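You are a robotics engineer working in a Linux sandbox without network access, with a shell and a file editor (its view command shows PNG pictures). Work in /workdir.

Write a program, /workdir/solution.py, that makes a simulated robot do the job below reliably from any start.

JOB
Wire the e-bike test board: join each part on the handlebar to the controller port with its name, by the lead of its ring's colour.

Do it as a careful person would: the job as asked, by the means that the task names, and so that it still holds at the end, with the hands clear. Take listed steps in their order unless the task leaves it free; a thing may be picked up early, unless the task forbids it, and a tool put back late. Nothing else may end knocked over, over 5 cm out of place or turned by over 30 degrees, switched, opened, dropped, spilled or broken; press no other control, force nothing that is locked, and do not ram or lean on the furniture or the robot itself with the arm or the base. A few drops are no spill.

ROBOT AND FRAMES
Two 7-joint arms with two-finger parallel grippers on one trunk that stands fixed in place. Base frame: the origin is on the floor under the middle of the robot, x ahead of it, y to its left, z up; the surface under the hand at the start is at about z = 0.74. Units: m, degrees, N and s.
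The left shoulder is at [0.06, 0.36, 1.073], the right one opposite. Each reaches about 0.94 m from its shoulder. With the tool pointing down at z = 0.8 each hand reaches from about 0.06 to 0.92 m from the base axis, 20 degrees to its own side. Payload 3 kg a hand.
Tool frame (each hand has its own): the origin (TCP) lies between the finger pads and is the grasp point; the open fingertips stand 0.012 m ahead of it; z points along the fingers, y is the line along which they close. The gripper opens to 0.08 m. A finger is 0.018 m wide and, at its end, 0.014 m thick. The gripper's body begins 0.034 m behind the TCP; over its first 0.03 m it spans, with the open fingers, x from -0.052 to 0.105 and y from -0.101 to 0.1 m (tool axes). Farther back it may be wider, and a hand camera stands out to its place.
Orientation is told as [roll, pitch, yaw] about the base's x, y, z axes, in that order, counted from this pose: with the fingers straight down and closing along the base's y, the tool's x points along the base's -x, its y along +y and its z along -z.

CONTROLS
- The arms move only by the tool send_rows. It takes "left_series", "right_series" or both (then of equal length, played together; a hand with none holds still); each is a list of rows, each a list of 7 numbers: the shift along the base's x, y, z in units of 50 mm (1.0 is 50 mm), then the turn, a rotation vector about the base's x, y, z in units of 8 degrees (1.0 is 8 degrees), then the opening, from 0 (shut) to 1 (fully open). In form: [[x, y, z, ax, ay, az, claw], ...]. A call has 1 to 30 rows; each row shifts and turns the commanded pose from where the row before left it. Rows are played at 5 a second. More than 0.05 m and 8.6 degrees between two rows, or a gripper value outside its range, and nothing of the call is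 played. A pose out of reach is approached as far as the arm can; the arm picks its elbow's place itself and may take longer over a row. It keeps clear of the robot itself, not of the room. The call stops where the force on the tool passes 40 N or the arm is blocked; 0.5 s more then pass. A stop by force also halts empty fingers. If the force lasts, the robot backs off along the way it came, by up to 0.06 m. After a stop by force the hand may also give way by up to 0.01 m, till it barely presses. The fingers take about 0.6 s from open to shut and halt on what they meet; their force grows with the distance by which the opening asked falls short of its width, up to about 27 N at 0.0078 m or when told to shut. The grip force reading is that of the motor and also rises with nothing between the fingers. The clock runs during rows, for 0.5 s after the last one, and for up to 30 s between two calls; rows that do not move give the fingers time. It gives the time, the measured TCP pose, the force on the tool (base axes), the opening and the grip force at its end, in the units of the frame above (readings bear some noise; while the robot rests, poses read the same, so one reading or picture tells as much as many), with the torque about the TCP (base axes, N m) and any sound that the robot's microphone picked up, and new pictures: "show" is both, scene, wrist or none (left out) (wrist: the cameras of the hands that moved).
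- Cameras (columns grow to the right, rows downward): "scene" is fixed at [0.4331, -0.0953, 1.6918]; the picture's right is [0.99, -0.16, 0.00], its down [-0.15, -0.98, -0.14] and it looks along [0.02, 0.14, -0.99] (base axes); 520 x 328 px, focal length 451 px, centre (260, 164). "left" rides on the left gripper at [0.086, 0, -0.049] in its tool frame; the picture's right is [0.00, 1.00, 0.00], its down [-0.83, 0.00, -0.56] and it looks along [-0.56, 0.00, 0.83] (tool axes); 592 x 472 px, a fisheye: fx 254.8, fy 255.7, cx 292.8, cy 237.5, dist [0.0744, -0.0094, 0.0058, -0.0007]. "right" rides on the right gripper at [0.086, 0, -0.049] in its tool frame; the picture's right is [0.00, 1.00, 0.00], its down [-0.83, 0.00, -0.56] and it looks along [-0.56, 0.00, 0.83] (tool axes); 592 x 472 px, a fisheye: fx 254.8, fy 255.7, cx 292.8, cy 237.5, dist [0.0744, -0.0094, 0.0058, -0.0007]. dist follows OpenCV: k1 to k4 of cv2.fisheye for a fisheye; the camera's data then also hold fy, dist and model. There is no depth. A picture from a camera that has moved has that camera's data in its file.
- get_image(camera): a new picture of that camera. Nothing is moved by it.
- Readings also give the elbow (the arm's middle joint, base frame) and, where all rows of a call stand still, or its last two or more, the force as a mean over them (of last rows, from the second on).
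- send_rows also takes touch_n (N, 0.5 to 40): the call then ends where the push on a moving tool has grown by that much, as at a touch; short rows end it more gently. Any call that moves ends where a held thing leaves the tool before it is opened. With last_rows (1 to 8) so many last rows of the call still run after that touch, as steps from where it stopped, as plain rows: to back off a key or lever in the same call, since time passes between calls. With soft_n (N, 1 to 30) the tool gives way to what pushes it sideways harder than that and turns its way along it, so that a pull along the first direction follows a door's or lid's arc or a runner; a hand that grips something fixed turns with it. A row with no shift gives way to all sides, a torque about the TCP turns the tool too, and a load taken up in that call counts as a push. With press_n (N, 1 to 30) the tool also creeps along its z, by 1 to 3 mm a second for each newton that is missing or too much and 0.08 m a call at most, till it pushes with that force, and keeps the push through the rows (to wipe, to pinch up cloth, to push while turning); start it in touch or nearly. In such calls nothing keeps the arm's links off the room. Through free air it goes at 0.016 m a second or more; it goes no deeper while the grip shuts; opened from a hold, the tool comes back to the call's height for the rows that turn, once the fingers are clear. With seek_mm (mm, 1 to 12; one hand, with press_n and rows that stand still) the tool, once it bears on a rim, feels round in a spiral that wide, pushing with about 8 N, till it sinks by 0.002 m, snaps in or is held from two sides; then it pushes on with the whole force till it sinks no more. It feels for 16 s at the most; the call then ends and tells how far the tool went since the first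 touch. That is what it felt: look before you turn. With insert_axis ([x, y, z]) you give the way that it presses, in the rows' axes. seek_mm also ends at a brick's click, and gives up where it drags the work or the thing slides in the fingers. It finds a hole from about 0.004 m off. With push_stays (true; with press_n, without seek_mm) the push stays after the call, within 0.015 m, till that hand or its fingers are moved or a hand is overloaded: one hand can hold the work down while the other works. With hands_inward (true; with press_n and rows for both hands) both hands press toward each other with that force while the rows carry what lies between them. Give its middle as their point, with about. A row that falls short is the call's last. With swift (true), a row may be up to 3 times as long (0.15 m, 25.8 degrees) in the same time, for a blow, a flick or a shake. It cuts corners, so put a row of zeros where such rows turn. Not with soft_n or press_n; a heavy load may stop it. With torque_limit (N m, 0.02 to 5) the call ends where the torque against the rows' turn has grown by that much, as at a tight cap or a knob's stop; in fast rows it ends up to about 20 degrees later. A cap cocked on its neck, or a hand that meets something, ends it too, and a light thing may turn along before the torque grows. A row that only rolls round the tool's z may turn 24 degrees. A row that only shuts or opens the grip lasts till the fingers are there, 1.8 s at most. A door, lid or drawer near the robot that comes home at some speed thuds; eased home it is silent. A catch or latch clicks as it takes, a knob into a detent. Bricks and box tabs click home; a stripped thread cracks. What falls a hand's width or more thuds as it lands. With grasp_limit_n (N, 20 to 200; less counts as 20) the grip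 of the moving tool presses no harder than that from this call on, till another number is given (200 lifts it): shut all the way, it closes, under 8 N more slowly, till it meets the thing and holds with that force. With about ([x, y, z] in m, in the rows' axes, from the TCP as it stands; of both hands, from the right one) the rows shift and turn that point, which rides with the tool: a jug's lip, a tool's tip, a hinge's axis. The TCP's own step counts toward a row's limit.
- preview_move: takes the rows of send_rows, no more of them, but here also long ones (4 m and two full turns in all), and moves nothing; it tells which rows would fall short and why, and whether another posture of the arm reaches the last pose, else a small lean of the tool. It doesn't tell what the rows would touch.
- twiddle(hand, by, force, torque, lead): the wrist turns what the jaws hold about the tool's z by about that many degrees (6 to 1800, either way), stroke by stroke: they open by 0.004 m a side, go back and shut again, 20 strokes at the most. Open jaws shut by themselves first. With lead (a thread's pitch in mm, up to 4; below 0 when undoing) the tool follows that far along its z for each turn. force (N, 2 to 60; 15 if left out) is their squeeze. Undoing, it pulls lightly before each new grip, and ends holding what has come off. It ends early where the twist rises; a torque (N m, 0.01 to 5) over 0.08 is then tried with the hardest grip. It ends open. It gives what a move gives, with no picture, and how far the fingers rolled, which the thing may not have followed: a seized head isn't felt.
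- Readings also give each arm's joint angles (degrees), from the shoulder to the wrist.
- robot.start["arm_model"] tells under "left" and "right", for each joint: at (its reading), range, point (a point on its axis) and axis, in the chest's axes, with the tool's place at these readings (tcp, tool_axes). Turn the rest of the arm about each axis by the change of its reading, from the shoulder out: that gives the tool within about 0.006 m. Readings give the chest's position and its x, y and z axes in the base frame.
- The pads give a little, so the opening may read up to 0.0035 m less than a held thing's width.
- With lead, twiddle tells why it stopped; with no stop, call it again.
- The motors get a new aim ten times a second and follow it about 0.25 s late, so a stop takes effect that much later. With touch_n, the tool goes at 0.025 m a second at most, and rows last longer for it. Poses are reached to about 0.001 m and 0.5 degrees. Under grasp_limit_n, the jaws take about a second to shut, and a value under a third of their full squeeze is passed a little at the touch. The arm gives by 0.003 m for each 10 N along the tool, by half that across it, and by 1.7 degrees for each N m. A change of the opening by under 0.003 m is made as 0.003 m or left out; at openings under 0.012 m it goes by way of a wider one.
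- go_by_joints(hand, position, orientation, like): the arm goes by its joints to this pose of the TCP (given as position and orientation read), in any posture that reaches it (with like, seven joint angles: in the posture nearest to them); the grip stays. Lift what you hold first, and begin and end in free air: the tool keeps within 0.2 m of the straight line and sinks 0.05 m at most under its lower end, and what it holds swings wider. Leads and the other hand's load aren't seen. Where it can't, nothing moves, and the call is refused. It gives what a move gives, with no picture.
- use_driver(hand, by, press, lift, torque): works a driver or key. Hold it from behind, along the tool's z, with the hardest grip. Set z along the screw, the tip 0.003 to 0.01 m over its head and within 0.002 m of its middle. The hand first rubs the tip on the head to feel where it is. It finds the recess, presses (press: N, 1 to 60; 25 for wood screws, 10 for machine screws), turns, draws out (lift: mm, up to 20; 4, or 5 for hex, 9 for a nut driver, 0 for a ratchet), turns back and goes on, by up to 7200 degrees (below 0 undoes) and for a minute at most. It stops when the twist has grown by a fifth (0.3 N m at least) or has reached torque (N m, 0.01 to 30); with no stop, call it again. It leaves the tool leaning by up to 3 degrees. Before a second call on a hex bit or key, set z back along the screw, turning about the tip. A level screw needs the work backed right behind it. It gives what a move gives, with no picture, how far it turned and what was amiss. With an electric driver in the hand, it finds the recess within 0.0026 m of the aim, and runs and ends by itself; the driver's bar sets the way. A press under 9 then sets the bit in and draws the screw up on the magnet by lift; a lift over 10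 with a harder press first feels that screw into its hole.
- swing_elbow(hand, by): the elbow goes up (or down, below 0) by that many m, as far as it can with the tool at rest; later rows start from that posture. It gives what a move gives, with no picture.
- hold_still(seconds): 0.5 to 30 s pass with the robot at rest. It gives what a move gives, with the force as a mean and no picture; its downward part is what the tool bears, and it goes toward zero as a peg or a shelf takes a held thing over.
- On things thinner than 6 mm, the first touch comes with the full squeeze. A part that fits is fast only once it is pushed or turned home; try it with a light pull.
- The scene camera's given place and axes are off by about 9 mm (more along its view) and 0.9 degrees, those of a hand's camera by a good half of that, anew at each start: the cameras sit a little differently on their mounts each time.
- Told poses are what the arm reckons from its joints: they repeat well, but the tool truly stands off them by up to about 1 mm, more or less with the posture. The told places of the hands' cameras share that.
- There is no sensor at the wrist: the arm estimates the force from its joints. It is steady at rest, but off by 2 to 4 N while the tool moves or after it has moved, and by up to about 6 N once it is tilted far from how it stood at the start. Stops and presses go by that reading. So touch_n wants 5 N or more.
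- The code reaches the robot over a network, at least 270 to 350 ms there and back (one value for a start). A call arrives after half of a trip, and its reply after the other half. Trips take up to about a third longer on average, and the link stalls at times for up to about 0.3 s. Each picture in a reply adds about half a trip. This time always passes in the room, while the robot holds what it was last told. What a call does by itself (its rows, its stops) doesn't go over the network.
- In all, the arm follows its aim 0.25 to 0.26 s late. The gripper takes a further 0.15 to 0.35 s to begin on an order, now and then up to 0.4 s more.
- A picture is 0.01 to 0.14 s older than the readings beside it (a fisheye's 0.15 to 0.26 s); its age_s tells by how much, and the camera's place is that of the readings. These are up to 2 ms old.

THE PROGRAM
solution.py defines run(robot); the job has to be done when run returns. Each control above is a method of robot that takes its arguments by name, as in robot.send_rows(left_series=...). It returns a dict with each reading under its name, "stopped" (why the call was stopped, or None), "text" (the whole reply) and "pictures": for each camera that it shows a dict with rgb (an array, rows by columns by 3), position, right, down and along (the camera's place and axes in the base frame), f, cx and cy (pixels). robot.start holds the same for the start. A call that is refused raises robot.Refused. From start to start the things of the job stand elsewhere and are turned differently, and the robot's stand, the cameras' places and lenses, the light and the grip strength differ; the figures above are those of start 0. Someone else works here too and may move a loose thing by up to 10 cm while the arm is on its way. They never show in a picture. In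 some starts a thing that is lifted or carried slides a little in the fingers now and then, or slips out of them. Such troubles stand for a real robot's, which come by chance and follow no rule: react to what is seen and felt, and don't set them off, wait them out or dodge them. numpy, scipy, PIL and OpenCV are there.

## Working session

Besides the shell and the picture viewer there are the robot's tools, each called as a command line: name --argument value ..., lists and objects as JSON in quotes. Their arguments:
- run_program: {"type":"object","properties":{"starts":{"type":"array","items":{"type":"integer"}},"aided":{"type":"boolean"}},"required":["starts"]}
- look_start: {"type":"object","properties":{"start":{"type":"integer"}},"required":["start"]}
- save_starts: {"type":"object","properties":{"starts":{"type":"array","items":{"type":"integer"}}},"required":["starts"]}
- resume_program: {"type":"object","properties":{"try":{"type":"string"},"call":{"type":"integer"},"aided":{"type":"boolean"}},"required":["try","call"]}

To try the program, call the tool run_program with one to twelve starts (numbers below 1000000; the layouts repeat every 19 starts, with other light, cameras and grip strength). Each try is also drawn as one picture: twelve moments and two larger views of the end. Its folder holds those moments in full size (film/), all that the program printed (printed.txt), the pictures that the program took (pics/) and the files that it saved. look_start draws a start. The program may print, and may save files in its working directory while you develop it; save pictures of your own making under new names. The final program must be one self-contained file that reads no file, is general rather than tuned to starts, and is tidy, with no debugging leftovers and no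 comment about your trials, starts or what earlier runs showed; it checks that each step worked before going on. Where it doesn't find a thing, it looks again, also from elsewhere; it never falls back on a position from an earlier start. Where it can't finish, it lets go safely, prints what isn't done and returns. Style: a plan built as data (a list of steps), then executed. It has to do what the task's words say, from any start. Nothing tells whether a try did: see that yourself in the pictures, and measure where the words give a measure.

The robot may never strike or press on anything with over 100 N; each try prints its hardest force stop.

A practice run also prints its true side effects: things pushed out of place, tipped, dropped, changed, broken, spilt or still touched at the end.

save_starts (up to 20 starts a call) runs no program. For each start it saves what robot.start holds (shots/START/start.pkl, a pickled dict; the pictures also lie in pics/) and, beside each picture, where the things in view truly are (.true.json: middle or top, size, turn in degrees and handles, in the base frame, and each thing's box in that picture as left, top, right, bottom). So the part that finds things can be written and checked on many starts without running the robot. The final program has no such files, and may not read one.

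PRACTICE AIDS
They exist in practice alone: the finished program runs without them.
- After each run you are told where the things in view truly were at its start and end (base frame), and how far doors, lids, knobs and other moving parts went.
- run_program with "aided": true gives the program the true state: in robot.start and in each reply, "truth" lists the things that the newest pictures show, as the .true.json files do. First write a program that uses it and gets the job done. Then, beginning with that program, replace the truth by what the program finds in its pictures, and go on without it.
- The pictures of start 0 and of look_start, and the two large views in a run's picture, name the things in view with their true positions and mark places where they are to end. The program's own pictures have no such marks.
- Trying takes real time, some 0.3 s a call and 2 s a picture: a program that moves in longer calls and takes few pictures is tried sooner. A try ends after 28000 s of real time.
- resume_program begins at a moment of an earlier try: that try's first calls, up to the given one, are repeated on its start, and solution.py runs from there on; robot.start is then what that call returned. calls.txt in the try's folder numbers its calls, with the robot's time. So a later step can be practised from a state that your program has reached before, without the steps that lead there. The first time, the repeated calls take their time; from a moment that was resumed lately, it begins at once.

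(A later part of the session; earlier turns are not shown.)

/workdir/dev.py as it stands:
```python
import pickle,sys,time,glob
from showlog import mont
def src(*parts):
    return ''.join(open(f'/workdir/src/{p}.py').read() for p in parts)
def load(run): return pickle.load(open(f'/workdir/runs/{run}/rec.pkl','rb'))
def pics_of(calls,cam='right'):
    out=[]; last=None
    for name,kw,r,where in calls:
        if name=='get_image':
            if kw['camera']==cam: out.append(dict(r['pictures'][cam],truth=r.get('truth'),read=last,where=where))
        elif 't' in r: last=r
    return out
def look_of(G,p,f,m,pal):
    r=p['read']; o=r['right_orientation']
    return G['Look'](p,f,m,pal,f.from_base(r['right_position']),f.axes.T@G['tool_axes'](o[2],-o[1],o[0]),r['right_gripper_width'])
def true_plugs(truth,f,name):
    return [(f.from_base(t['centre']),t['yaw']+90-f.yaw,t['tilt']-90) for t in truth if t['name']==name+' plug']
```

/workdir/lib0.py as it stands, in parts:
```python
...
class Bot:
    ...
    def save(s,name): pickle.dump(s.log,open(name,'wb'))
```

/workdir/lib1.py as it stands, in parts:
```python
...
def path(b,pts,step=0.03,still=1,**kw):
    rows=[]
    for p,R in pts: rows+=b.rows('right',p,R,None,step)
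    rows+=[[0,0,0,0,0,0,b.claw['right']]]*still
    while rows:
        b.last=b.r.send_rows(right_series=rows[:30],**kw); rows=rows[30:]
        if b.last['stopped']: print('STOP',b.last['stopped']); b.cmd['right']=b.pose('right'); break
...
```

run_program --starts '[1030,1031,1032,1033,1034,1035,1036,1037,1038,1041]' --aided false

```text
start 1030: the program ran to its end; ended at 911 s after 394 calls; force stops 0; side effects: none; picture: runs/080_start1030/film.png
truly, at the start (base frame, m): orange lead middle [0.553, -0.062, 0.743]; orange plug middle [0.428, 0.063, 0.746], turned 45.0 degrees; orange plug middle [0.679, -0.188, 0.746], turned -135.0 degrees; yellow lead middle [0.574, 0.039, 0.744]; yellow plug middle [0.459, 0.162, 0.746], turned 58.0 degrees; yellow plug middle [0.591, -0.121, 0.747], turned 165.0 degrees; green lead middle [0.495, -0.077, 0.743]; green plug middle [0.369, 0.049, 0.746], turned 45.0 degrees; green plug middle [0.621, -0.202, 0.746], turned -135.0 degrees; blue lead middle [0.546, -0.013, 0.743]; blue plug middle [0.42, 0.113, 0.746], turned 45.0 degrees; blue plug middle [0.672, -0.138, 0.746], turned -135.0 degrees; red lead middle [0.654, -0.021, 0.743]; red plug middle [0.541, 0.116, 0.747], turned 36.0 degrees; red plug middle [0.782, -0.144, 0.746], turned -130.0 degrees
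truly, at the end (base frame, m): orange lead middle [0.51, 0.086, 0.8]; orange plug middle [0.536, 0.218, 0.835], turned -45.0 degrees; orange plug middle [0.605, 0.075, 0.78], turned -45.0 degrees; yellow lead middle [0.54, 0.05, 0.797]; yellow plug middle [0.603, 0.15, 0.835], turned -45.0 degrees; yellow plug middle [0.577, 0.103, 0.78], turned -45.0 degrees; green lead middle [0.651, -0.038, 0.797]; green plug middle [0.67, 0.083, 0.835], turned -46.0 degrees; green plug middle [0.69, -0.01, 0.78], turned -45.0 degrees; blue lead middle [0.63, -0.039, 0.786]; blue plug middle [0.737, 0.016, 0.835], turned -45.0 degrees; blue plug middle [0.633, 0.046, 0.78], turned -45.0 degrees; red lead middle [0.676, -0.082, 0.794]; red plug middle [0.805, -0.051, 0.835], turned -45.0 degrees; red plug middle [0.662, 0.018, 0.78], turned -45.0 degrees
Setback with the orange lead (take): its free plug lies too close to another one.
All five leads are wired.

start 1031: the program ran to its end; ended at 824 s after 364 calls; force stops 0; side effects: none; picture: runs/080_start1031/film.png
truly, at the start (base frame, m): orange lead middle [0.521, -0.075, 0.744]; orange plug middle [0.375, 0.024, 0.746], turned 48.0 degrees; orange plug middle [0.674, -0.165, 0.746], turned -122.0 degrees; yellow lead middle [0.546, 0.006, 0.744]; yellow plug middle [0.397, 0.102, 0.746], turned 68.0 degrees; yellow plug middle [0.679, -0.112, 0.746], turned -133.0 degrees; green lead middle [0.397, -0.021, 0.743]; green plug middle [0.273, 0.106, 0.746], turned 44.0 degrees; green plug middle [0.521, -0.148, 0.746], turned -136.0 degrees; blue lead middle [0.466, -0.012, 0.743]; blue plug middle [0.334, 0.107, 0.747], turned 51.0 degrees; blue plug middle [0.587, -0.142, 0.747],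 turned -138.0 degrees; red lead middle [0.489, 0.05, 0.743]; red plug middle [0.382, 0.192, 0.746], turned 39.0 degrees; red plug middle [0.597, -0.091, 0.746], turned -143.0 degrees
truly, at the end (base frame, m): orange lead middle [0.403, 0.122, 0.801]; orange plug middle [0.43, 0.253, 0.835], turned -45.0 degrees; orange plug middle [0.499, 0.11, 0.78], turned -45.0 degrees; yellow lead middle [0.433, 0.086, 0.798]; yellow plug middle [0.497, 0.186, 0.835], turned -45.0 degrees; yellow plug middle [0.471, 0.138, 0.78], turned -45.0 degrees; green lead middle [0.544, -0.003, 0.795]; green plug middle [0.564, 0.119, 0.835], turned -45.0 degrees; green plug middle [0.584, 0.025, 0.78], turned -45.0 degrees; blue lead middle [0.525, -0.004, 0.786]; blue plug middle [0.631, 0.051, 0.835], turned -45.0 degrees; blue plug middle [0.527, 0.082, 0.78], turned -45.0 degrees; red lead middle [0.57, -0.046, 0.794]; red plug middle [0.698, -0.016, 0.835], turned -45.0 degrees; red plug middle [0.556, 0.053, 0.78], turned -45.0 degrees
All five leads are wired.

start 1032: the program ran to its end; ended at 1278 s after 528 calls; force stops 0; side effects: none; picture: runs/080_start1032/film.png
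truly, at the start (base frame, m): orange lead middle [0.522, -0.062, 0.745]; orange plug middle [0.487, 0.108, 0.747], turned 4.0 degrees; orange plug middle [0.617, -0.206, 0.746], turned -135.0 degrees; yellow lead middle [0.488, 0.075, 0.743]; yellow plug middle [0.356, 0.195, 0.746], turned 47.0 degrees; yellow plug middle [0.618, -0.045, 0.746], turned -133.0 degrees; green lead middle [0.395, -0.034, 0.743]; green plug middle [0.273, 0.096, 0.746], turned 43.0 degrees; green plug middle [0.517, -0.164, 0.746], turned -137.0 degrees; blue lead middle [0.425, 0.015, 0.743]; blue plug middle [0.29, 0.13, 0.746], turned 49.0 degrees; blue plug middle [0.561, -0.099, 0.746], turned -130.0 degrees; red lead middle [0.5, -0.012, 0.743]; red plug middle [0.375, 0.114, 0.746], turned 45.0 degrees; red plug middle [0.625, -0.138, 0.746], turned -135.0 degrees
truly, at the end (base frame, m): orange lead middle [0.394, 0.144, 0.794]; orange plug middle [0.43, 0.253, 0.836], turned 132.0 degrees; orange plug middle [0.499, 0.11, 0.78], turned 135.0 degrees; yellow lead middle [0.431, 0.087, 0.798]; yellow plug middle [0.497, 0.186, 0.836], turned -46.0 degrees; yellow plug middle [0.471, 0.138, 0.78], turned -45.0 degrees; green lead middle [0.502, 0.015, 0.802]; green plug middle [0.584, 0.025, 0.78], turned -47.0 degrees; green plug middle [0.564, 0.119, 0.835], turned -45.0 degrees; blue lead middle [0.53, -0.002, 0.778]; blue plug middle [0.631, 0.051, 0.835], turned -45.0 degrees; blue plug middle [0.527, 0.082, 0.78], turned -45.0 degrees; red lead middle [0.569, -0.046, 0.797]; red plug middle [0.698, -0.016, 0.835], turned -45.0 degrees; red plug middle [0.556, 0.053, 0.78], turned -45.0 degrees
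Setback with the green lead (plug_in): the plug has shifted too far in the fingers.
While laying the plug down: the plug slipped out of the fingers.
Setback with the green lead (plug_in): the plug has shifted too far in the fingers.
Setback with the blue lead (plug_in): the plug did not snap in.
All five leads are wired.

start 1033: the program ran to its end; ended at 881 s after 381 calls; force stops 0; side effects: none; picture: runs/080_start1033/film.png
truly, at the start (base frame, m): orange lead middle [0.732, -0.111, 0.743]; orange plug middle [0.578, -0.022, 0.746], turned 57.0 degrees; orange plug middle [0.887, -0.197, 0.746], turned -120.0 degrees; yellow lead middle [0.66, 0.032, 0.743]; yellow plug middle [0.538, 0.161, 0.746], turned 44.0 degrees; yellow plug middle [0.784, -0.095, 0.746], turned -135.0 degrees; green lead middle [0.633, -0.108, 0.743]; green plug middle [0.5, 0.011, 0.746], turned 48.0 degrees; green plug middle [0.764, -0.227, 0.746], turned -132.0 degrees; blue lead middle [0.595, -0.017, 0.745]; blue plug middle [0.464, 0.103, 0.746], turned 48.0 degrees; blue plug middle [0.719, -0.144, 0.747], turned -137.0 degrees; red lead middle [0.718, -0.006, 0.743]; red plug middle [0.592, 0.119, 0.746], turned 46.0 degrees; red plug middle [0.843, -0.134, 0.746], turned -135.0 degrees
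truly, at the end (base frame, m): orange lead middle [0.58, 0.086, 0.801]; orange plug middle [0.607, 0.218, 0.835], turned -45.0 degrees; orange plug middle [0.676, 0.075, 0.78], turned -45.0 degrees; yellow lead middle [0.611, 0.049, 0.8]; yellow plug middle [0.674, 0.15, 0.836], turned -45.0 degrees; yellow plug middle [0.648, 0.103, 0.78], turned -44.0 degrees; green lead middle [0.724, -0.039, 0.797]; green plug middle [0.741, 0.083, 0.835], turned -45.0 degrees; green plug middle [0.761, -0.01, 0.78], turned -45.0 degrees; blue lead middle [0.701, -0.039, 0.787]; blue plug middle [0.808, 0.016, 0.835], turned -45.0 degrees; blue plug middle [0.704, 0.046, 0.78], turned -45.0 degrees; red lead middle [0.747, -0.082, 0.795]; red plug middle [0.875, -0.051, 0.835], turned -44.0 degrees; red plug middle [0.732, 0.018, 0.78], turned -45.0 degrees
All five leads are wired.

start 1034: the program ran to its end; ended at 994 s after 427 calls; force stops 0; side effects: none; picture: runs/080_start1034/film.png
truly, at the start (base frame, m): orange lead middle [0.524, -0.107, 0.743]; orange plug middle [0.396, 0.017, 0.746], turned 46.0 degrees; orange plug middle [0.652, -0.231, 0.746], turned -134.0 degrees; yellow lead middle [0.574, 0.004, 0.743]; yellow plug middle [0.443, 0.123, 0.746], turned 48.0 degrees; yellow plug middle [0.706, -0.116, 0.746], turned -132.0 degrees; green lead middle [0.423, -0.041, 0.743]; green plug middle [0.292, 0.079, 0.746], turned 48.0 degrees; green plug middle [0.554, -0.161, 0.746], turned -132.0 degrees; blue lead middle [0.465, -0.013, 0.743]; blue plug middle [0.342, 0.115, 0.746], turned 44.0 degrees; blue plug middle [0.588, -0.142, 0.746], turned -136.0 degrees; red lead middle [0.539, -0.038, 0.743]; red plug middle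 [0.421, 0.095, 0.746], turned 42.0 degrees; red plug middle [0.657, -0.171, 0.746], turned -138.0 degrees
truly, at the end (base frame, m): orange lead middle [0.437, 0.087, 0.799]; orange plug middle [0.465, 0.218, 0.835], turned -45.0 degrees; orange plug middle [0.534, 0.075, 0.78], turned -45.0 degrees; yellow lead middle [0.467, 0.052, 0.794]; yellow plug middle [0.532, 0.15, 0.835], turned -45.0 degrees; yellow plug middle [0.506, 0.103, 0.78], turned -45.0 degrees; green lead middle [0.582, -0.039, 0.797]; green plug middle [0.619, -0.01, 0.78], turned -45.0 degrees; green plug middle [0.599, 0.083, 0.835], turned -45.0 degrees; blue lead middle [0.558, -0.037, 0.785]; blue plug middle [0.563, 0.046, 0.78], turned -45.0 degrees; blue plug middle [0.667, 0.016, 0.835], turned -45.0 degrees; red lead middle [0.605, -0.082, 0.794]; red plug middle [0.734, -0.051, 0.835], turned -45.0 degrees; red plug middle [0.591, 0.018, 0.78], turned -45.0 degrees
Setback with the yellow lead (take): its free plug lies too close to another one.
All five leads are wired.

start 1035: the program ran to its end; ended at 899 s after 405 calls; force stops 0; side effects: none; picture: runs/080_start1035/film.png
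truly, at the start (base frame, m): orange lead middle [0.591, -0.058, 0.743]; orange plug middle [0.488, 0.087, 0.747], turned 33.0 degrees; orange plug middle [0.696, -0.201, 0.746], turned -144.0 degrees; yellow lead middle [0.53, 0.035, 0.743]; yellow plug middle [0.41, 0.165, 0.746], turned 42.0 degrees; yellow plug middle [0.651, -0.095, 0.746], turned -137.0 degrees; green lead middle [0.471, -0.098, 0.743]; green plug middle [0.34, 0.022, 0.746], turned 47.0 degrees; green plug middle [0.601, -0.219, 0.746], turned -133.0 degrees; blue lead middle [0.494, -0.044, 0.743]; blue plug middle [0.371, 0.084, 0.746], turned 44.0 degrees; blue plug middle [0.618, -0.172, 0.746], turned -136.0 degrees; red lead middle [0.511, -0.012, 0.743]; red plug middle [0.387, 0.116, 0.746], turned 44.0 degrees; red plug middle [0.635, -0.139, 0.746], turned -136.0 degrees
truly, at the end (base frame, m): orange lead middle [0.44, 0.085, 0.805]; orange plug middle [0.465, 0.218, 0.835], turned -46.0 degrees; orange plug middle [0.534, 0.075, 0.78], turned -45.0 degrees; yellow lead middle [0.471, 0.049, 0.802]; yellow plug middle [0.532, 0.15, 0.835], turned -44.0 degrees; yellow plug middle [0.506, 0.103, 0.781], turned -49.0 degrees; green lead middle [0.584, -0.038, 0.795]; green plug middle [0.599, 0.083, 0.835], turned -45.0 degrees; green plug middle [0.619, -0.01, 0.78], turned -45.0 degrees; blue lead middle [0.56, -0.039, 0.786]; blue plug middle [0.667, 0.016, 0.835], turned -45.0 degrees; blue plug middle [0.563, 0.047, 0.78], turned -45.0 degrees; red lead middle [0.606, -0.082, 0.794]; red plug middle [0.734, -0.051, 0.835], turned -45.0 degrees; red plug middle [0.591, 0.018, 0.78], turned -45.0 degrees
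Setback with the blue lead (take): no plug of it lies where the hand can take it.
All five leads are wired.

start 1036: the program ran to its end; ended at 1238 s after 547 calls; force stops 0; side effects: none; picture: runs/080_start1036/film.png
truly, at the start (base frame, m): orange lead middle [0.627, -0.129, 0.743]; orange plug middle [0.492, -0.012, 0.747], turned 52.0 degrees; orange plug middle [0.753, -0.254, 0.746], turned -136.0 degrees; yellow lead middle [0.611, 0.036, 0.743]; yellow plug middle [0.48, 0.156, 0.746], turned 48.0 degrees; yellow plug middle [0.743, -0.084, 0.746], turned -132.0 degrees; green lead middle [0.498, -0.048, 0.743]; green plug middle [0.369, 0.074, 0.746], turned 47.0 degrees; green plug middle [0.617, -0.179, 0.746], turned -142.0 degrees; blue lead middle [0.571, -0.09, 0.743]; blue plug middle [0.463, 0.051, 0.747], turned 37.0 degrees; blue plug middle [0.681, -0.23, 0.747], turned -144.0 degrees; red lead middle [0.551, 0.003, 0.743]; red plug middle [0.426, 0.13, 0.746], turned 44.0 degrees; red plug middle [0.676, -0.124, 0.746], turned -136.0 degrees
truly, at the end (base frame, m): orange lead middle [0.508, 0.088, 0.799]; orange plug middle [0.536, 0.218, 0.835], turned -45.0 degrees; orange plug middle [0.605, 0.075, 0.78], turned -45.0 degrees; yellow lead middle [0.533, 0.054, 0.796]; yellow plug middle [0.603, 0.15, 0.834], turned -42.0 degrees; yellow plug middle [0.577, 0.103, 0.78], turned -45.0 degrees; green lead middle [0.653, -0.038, 0.797]; green plug middle [0.67, 0.083, 0.835], turned -45.0 degrees; green plug middle [0.69, -0.01, 0.78], turned -45.0 degrees; blue lead middle [0.631, -0.039, 0.786]; blue plug middle [0.737, 0.016, 0.835], turned -45.0 degrees; blue plug middle [0.633, 0.046, 0.78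], turned -45.0 degrees; red lead middle [0.676, -0.082, 0.793]; red plug middle [0.805, -0.051, 0.835], turned -45.0 degrees; red plug middle [0.662, 0.018, 0.78], turned -45.0 degrees
Setback with the yellow lead (take): its plug could not be laid so that the hand can take it squarely.
All five leads are wired.

start 1037: the program ran to its end; ended at 823 s after 365 calls; force stops 0; side effects: none; picture: runs/080_start1037/film.png
truly, at the start (base frame, m): orange lead middle [0.551, -0.101, 0.743]; orange plug middle [0.412, 0.01, 0.746], turned 51.0 degrees; orange plug middle [0.69, -0.212, 0.746], turned -129.0 degrees; yellow lead middle [0.541, 0.04, 0.743]; yellow plug middle [0.417, 0.168, 0.746], turned 44.0 degrees; yellow plug middle [0.664, -0.087, 0.746], turned -136.0 degrees; green lead middle [0.449, -0.073, 0.743]; green plug middle [0.33, 0.059, 0.746], turned 42.0 degrees; green plug middle [0.567, -0.206, 0.746], turned -138.0 degrees; blue lead middle [0.489, -0.032, 0.744]; blue plug middle [0.364, 0.093, 0.746], turned 45.0 degrees; blue plug middle [0.615, -0.158, 0.747], turned -135.0 degrees; red lead middle [0.596, -0.073, 0.743]; red plug middle [0.454, 0.035, 0.746], turned 53.0 degrees; red plug middle [0.738, -0.18, 0.746], turned -127.0 degrees
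truly, at the end (base frame, m): orange lead middle [0.438, 0.086, 0.8]; orange plug middle [0.465, 0.218, 0.835], turned -46.0 degrees; orange plug middle [0.534, 0.075, 0.78], turned -45.0 degrees; yellow lead middle [0.468, 0.051, 0.8]; yellow plug middle [0.532, 0.15, 0.835], turned -45.0 degrees; yellow plug middle [0.506, 0.103, 0.78], turned -45.0 degrees; green lead middle [0.582, -0.039, 0.798]; green plug middle [0.599, 0.083, 0.835], turned -45.0 degrees; green plug middle [0.619, -0.01, 0.78], turned -45.0 degrees; blue lead middle [0.56, -0.039, 0.787]; blue plug middle [0.667, 0.016, 0.835], turned -45.0 degrees; blue plug middle [0.563, 0.047, 0.78], turned -45.0 degrees; red lead middle [0.605, -0.082, 0.795]; red plug middle [0.734, -0.051, 0.835], turned -45.0 degrees; red plug middle [0.591, 0.018, 0.78], turned -45.0 degrees
All five leads are wired.

start 1038: the program ran to its end; ended at 957 s after 430 calls; force stops 0; side effects: none; picture: runs/080_start1038/film.png
truly, at the start (base frame, m): orange lead middle [0.507, -0.099, 0.743]; orange plug middle [0.377, 0.022, 0.746], turned 47.0 degrees; orange plug middle [0.636, -0.221, 0.746], turned -133.0 degrees; yellow lead middle [0.525, 0.059, 0.746]; yellow plug middle [0.39, 0.173, 0.746], turned 46.0 degrees; yellow plug middle [0.676, -0.033, 0.758], turned -112.0 degrees; green lead middle [0.441, -0.067, 0.743]; green plug middle [0.316, 0.06, 0.746], turned 45.0 degrees; green plug middle [0.566, -0.193, 0.746], turned -135.0 degrees; blue lead middle [0.591, -0.024, 0.746]; blue plug middle [0.486, 0.119, 0.746], turned -149.0 degrees; blue plug middle [0.721, -0.144, 0.746], turned 52.0 degrees; red lead middle [0.557, -0.076, 0.743]; red plug middle [0.443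, 0.061, 0.746], turned 40.0 degrees; red plug middle [0.672, -0.212, 0.746], turned -140.0 degrees
truly, at the end (base frame, m): orange lead middle [0.435, 0.088, 0.801]; orange plug middle [0.465, 0.218, 0.835], turned -45.0 degrees; orange plug middle [0.534, 0.075, 0.781], turned -45.0 degrees; yellow lead middle [0.469, 0.051, 0.796]; yellow plug middle [0.506, 0.103, 0.78], turned -45.0 degrees; yellow plug middle [0.532, 0.15, 0.835], turned -45.0 degrees; green lead middle [0.584, -0.038, 0.796]; green plug middle [0.599, 0.083, 0.835], turned -45.0 degrees; green plug middle [0.619, -0.01, 0.78], turned -45.0 degrees; blue lead middle [0.559, -0.038, 0.786]; blue plug middle [0.667, 0.016, 0.835], turned -45.0 degrees; blue plug middle [0.563, 0.046, 0.78], turned -45.0 degrees; red lead middle [0.605, -0.082, 0.795]; red plug middle [0.734, -0.051, 0.835], turned -46.0 degrees; red plug middle [0.591, 0.018, 0.78], turned -45.0 degrees
All five leads are wired.

start 1041: the program ran to its end; ended at 837 s after 366 calls; force stops 0; side effects: none; picture: runs/080_start1041/film.png
truly, at the start (base frame, m): orange lead middle [0.529, -0.148, 0.744]; orange plug middle [0.418, -0.01, 0.746], turned 38.0 degrees; orange plug middle [0.648, -0.28, 0.746], turned -138.0 degrees; yellow lead middle [0.563, 0.007, 0.743]; yellow plug middle [0.432, 0.126, 0.746], turned 45.0 degrees; yellow plug middle [0.681, -0.122, 0.747], turned -145.0 degrees; green lead middle [0.464, -0.073, 0.743]; green plug middle [0.328, 0.039, 0.746], turned 45.0 degrees; green plug middle [0.606, -0.178, 0.746], turned -130.0 degrees; blue lead middle [0.556, -0.116, 0.743]; blue plug middle [0.438, 0.017, 0.746], turned 42.0 degrees; blue plug middle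 [0.675, -0.248, 0.746], turned -139.0 degrees; red lead middle [0.656, -0.083, 0.743]; red plug middle [0.538, 0.048, 0.747], turned 36.0 degrees; red plug middle [0.782, -0.208, 0.746], turned -135.0 degrees
truly, at the end (base frame, m): orange lead middle [0.474, 0.051, 0.801]; orange plug middle [0.5, 0.182, 0.836], turned -46.0 degrees; orange plug middle [0.57, 0.039, 0.78], turned -45.0 degrees; yellow lead middle [0.505, 0.014, 0.799]; yellow plug middle [0.568, 0.115, 0.835], turned -45.0 degrees; yellow plug middle [0.541, 0.068, 0.78], turned -45.0 degrees; green lead middle [0.592, -0.061, 0.78]; green plug middle [0.635, 0.048, 0.835], turned -45.0 degrees; green plug middle [0.654, -0.045, 0.78], turned -45.0 degrees; blue lead middle [0.603, -0.073, 0.777]; blue plug middle [0.702, -0.019, 0.835], turned -45.0 degrees; blue plug middle [0.598, 0.011, 0.78], turned -45.0 degrees; red lead middle [0.642, -0.12, 0.797]; red plug middle [0.769, -0.087, 0.835], turned -44.0 degrees; red plug middle [0.626, -0.017, 0.78], turned -45.0 degrees
All five leads are wired.
```

```bash
cd /workdir; cat verify.py | head -40; ls runs/080_start1032 runs/080_start1032/film; ls runs/080_start1032/pics | tail -8
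```

```text
# checks the true end state that a run's records hold (aided runs) or text pasted on stdin
import sys,re,numpy as np
R=dict(orange=(0.465,0.218),yellow=(0.532,0.150),green=(0.599,0.083),blue=(0.667,0.016),red=(0.734,-0.051))
runs/080_start1032:
calls.txt
film
film.png
pics
printed.txt
solution.py

runs/080_start1032/film:
00_0s.png
01_48s.png
02_85s.png
03_132s.png
04_196s.png
05_286s.png
06_412s.png
07_587s.png
08_821s.png
09_963s.png
10_1125s.png
11_1278s.png
528_right.json
528_right.png
578_right.json
578_right.png
580_right.json
580_right.png
582_right.json
582_right.png
```

View /workdir/runs/080_start1032/film.png

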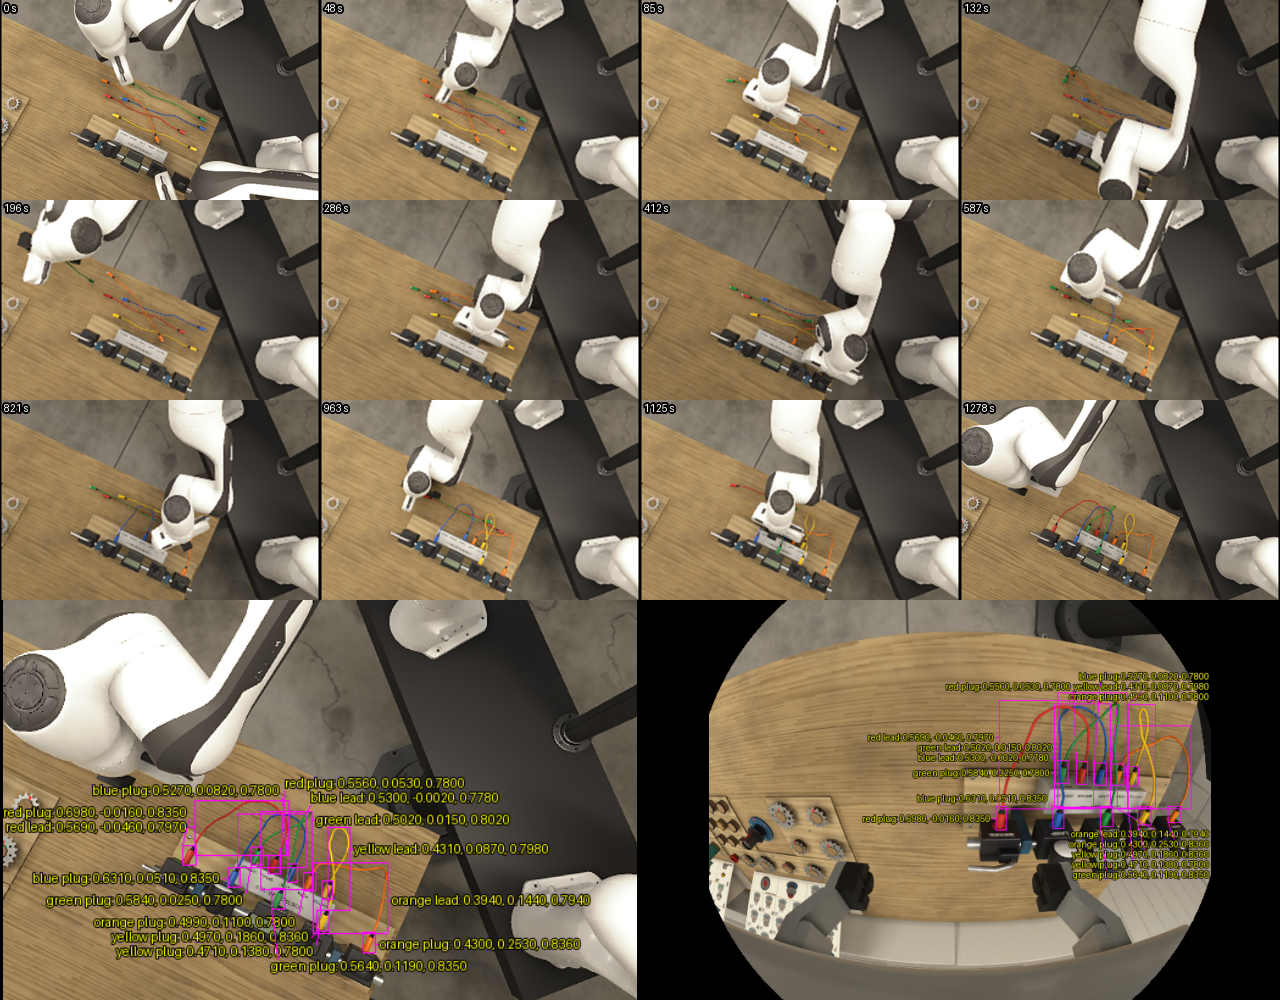

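```bash
cd /workdir; cat > endview.py <<'E'
import sys,glob,os
from PIL import Image
rows=[]
for r in sys.argv[1:]:
    fs=sorted(glob.glob(f'runs/{r}/pics/*_right.png'),key=lambda f:int(os.path.basename(f).split('_')[0]))[-3:]
    rows.append([Image.open(f).convert('RGB') for f in (fs[0],fs[2])]); print(fs)
W,H=592,472
m=Image.new('RGB',(2*W,len(rows)*H))
for i,row in enumerate(rows):
    for j,im in enumerate(row): m.paste(im,(j*W,i*H))
m.save('v/m.png')
E
python endview.py 080_start1032 080_start1035 080_start1036; for s in 1030 1031 1032 1033 1034 1035 1036 1037 1038 1041; do echo $s; cat runs/080_start$s/printed.txt; done; cmp solution.py runs/080_start1032/solution.py && echo same
```

```text
['runs/080_start1032/pics/578_right.png', 'runs/080_start1032/pics/580_right.png', 'runs/080_start1032/pics/582_right.png']
['runs/080_start1035/pics/450_right.png', 'runs/080_start1035/pics/452_right.png', 'runs/080_start1035/pics/454_right.png']
['runs/080_start1036/pics/597_right.png', 'runs/080_start1036/pics/599_right.png', 'runs/080_start1036/pics/601_right.png']
1030
Setback with the orange lead (take): its free plug lies too close to another one.
All five leads are wired.
1031
All five leads are wired.
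1032
Setback with the green lead (plug_in): the plug has shifted too far in the fingers.
While laying the plug down: the plug slipped out of the fingers.
Setback with the green lead (plug_in): the plug has shifted too far in the fingers.
Setback with the blue lead (plug_in): the plug did not snap in.
All five leads are wired.
1033
All five leads are wired.
1034
Setback with the yellow lead (take): its free plug lies too close to another one.
All five leads are wired.
1035
Setback with the blue lead (take): no plug of it lies where the hand can take it.
All five leads are wired.
1036
Setback with the yellow lead (take): its plug could not be laid so that the hand can take it squarely.
All five leads are wired.
1037
All five leads are wired.
1038
All five leads are wired.
1041
All five leads are wired.
same
```

View /workdir/v/m.png

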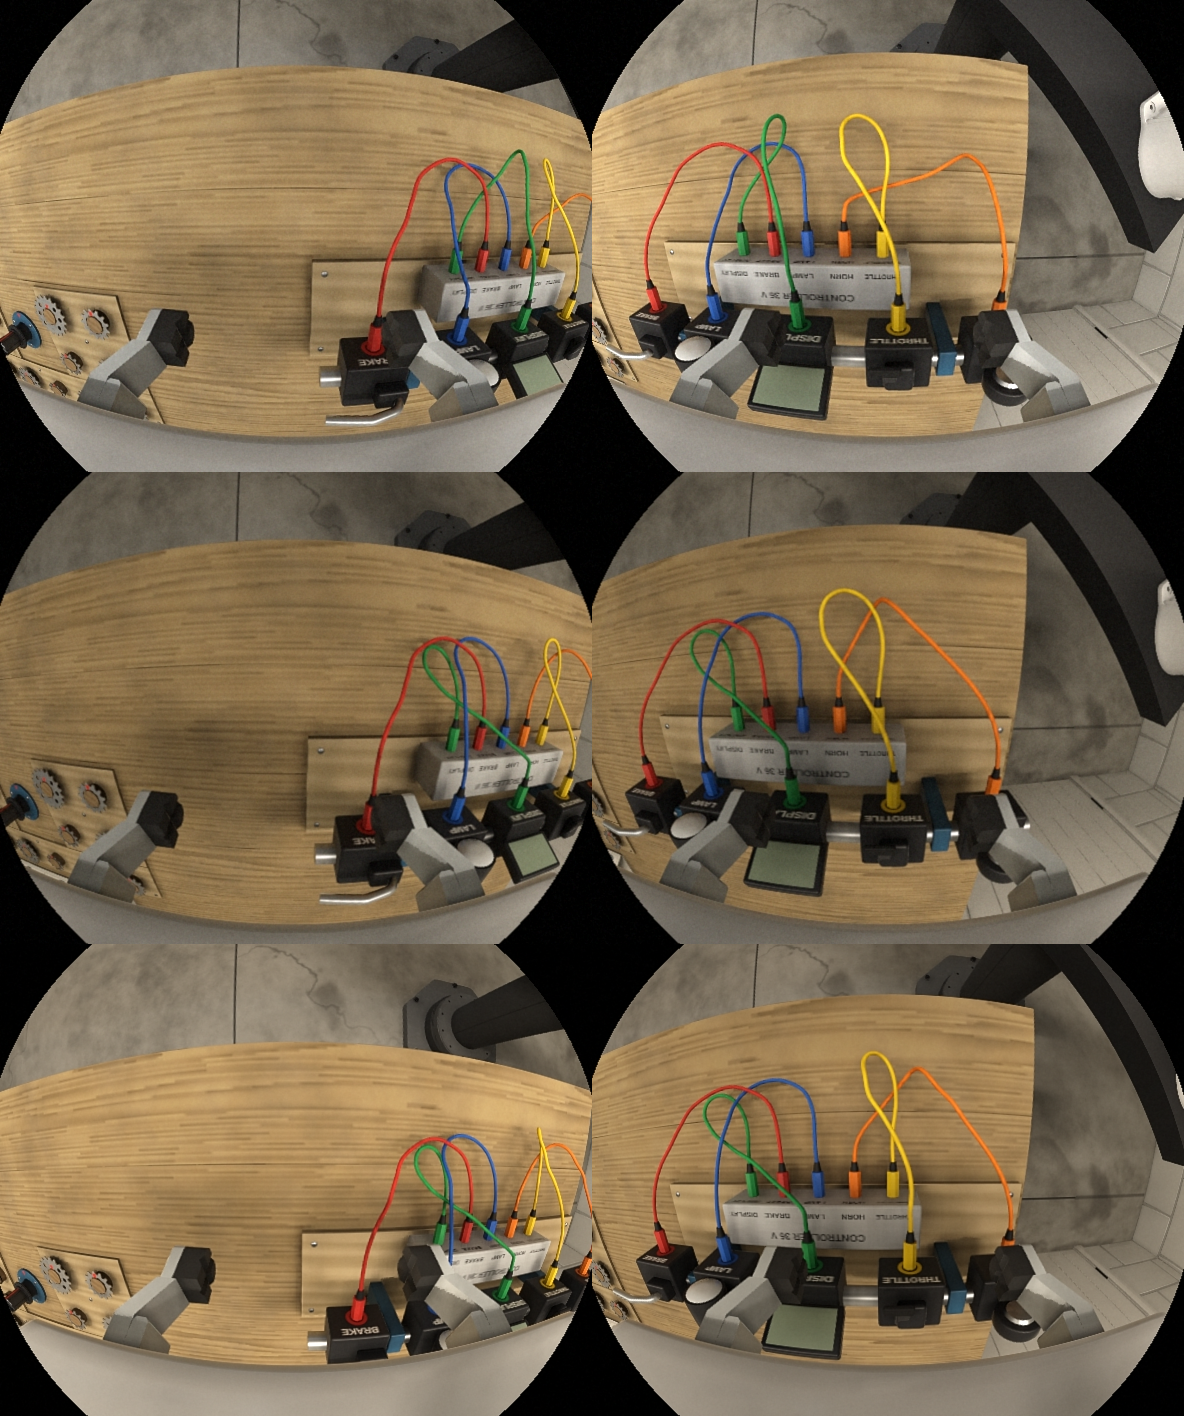

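```bash
cd /workdir; for s in 1030 1031 1032 1033 1034 1035 1036 1037 1038 1041; do echo -n "$s: "; grep -o -i "thud[a-z]*\|clatter[a-z]*\|crack[a-z]*\|left the tool\|leaves the tool" runs/080_start$s/calls.txt | sort | uniq -c | tr '\n' ' '; echo; done; head -c 600 runs/080_start1032/calls.txt; echo; python tl.py 080_start1032 | head -70
```

```text
1030: 
1031: 
1032: 
1033: 
1034: 
1035: 
1036: 
1037: 
1038: 
1041: 
1 3.3 s send_rows
2 3.7 s get_image
3 7.5 s send_rows
4 8.0 s get_image
5 10.4 s send_rows
6 10.8 s get_image
7 12.9 s send_rows
8 13.3 s get_image
9 15.3 s send_rows
10 15.7 s get_image
11 18.2 s send_rows
12 20.6 s send_rows
13 23.3 s go_by_joints
14 25.2 s send_rows
15 25.6 s get_image
16 28.4 s send_rows
17 28.7 s get_image
18 31.4 s send_rows
19 31.7 s get_image
20 48.2 s send_rows
21 48.6 s get_image
22 52.4 s send_rows
23 54.5 s send_rows
24 56.3 s send_rows
25 60.8 s send_rows
26 63.3 s send_rows
27 66.5 s send_rows
28 72.0 s send_rows
29 73.9 s send_rows
30 76.2 s send_rows
31 79.9 s Traceback (most recent call last):
  File "/workdir/tl.py", line 55, in <module>
    if __name__=='__main__': timeline(sys.argv[1],*map(int,sys.argv[2:]))
                             ~~~~~~~~^^^^^^^^^^^^^^^^^^^^^^^^^^^^^^^^^^^^
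  File "/workdir/tl.py", line 10, in timeline
    st,calls,notes=load(run)
                   ~~~~^^^^^
  File "/workdir/dev.py", line 5, in load
    def load(run): return pickle.load(open(f'/workdir/runs/{run}/rec.pkl','rb'))
                                      ~~~~^^^^^^^^^^^^^^^^^^^^^^^^^^^^^^^^^^^^^
FileNotFoundError: [Errno 2] No such file or directory: '/workdir/runs/080_start1032/rec.pkl'
```

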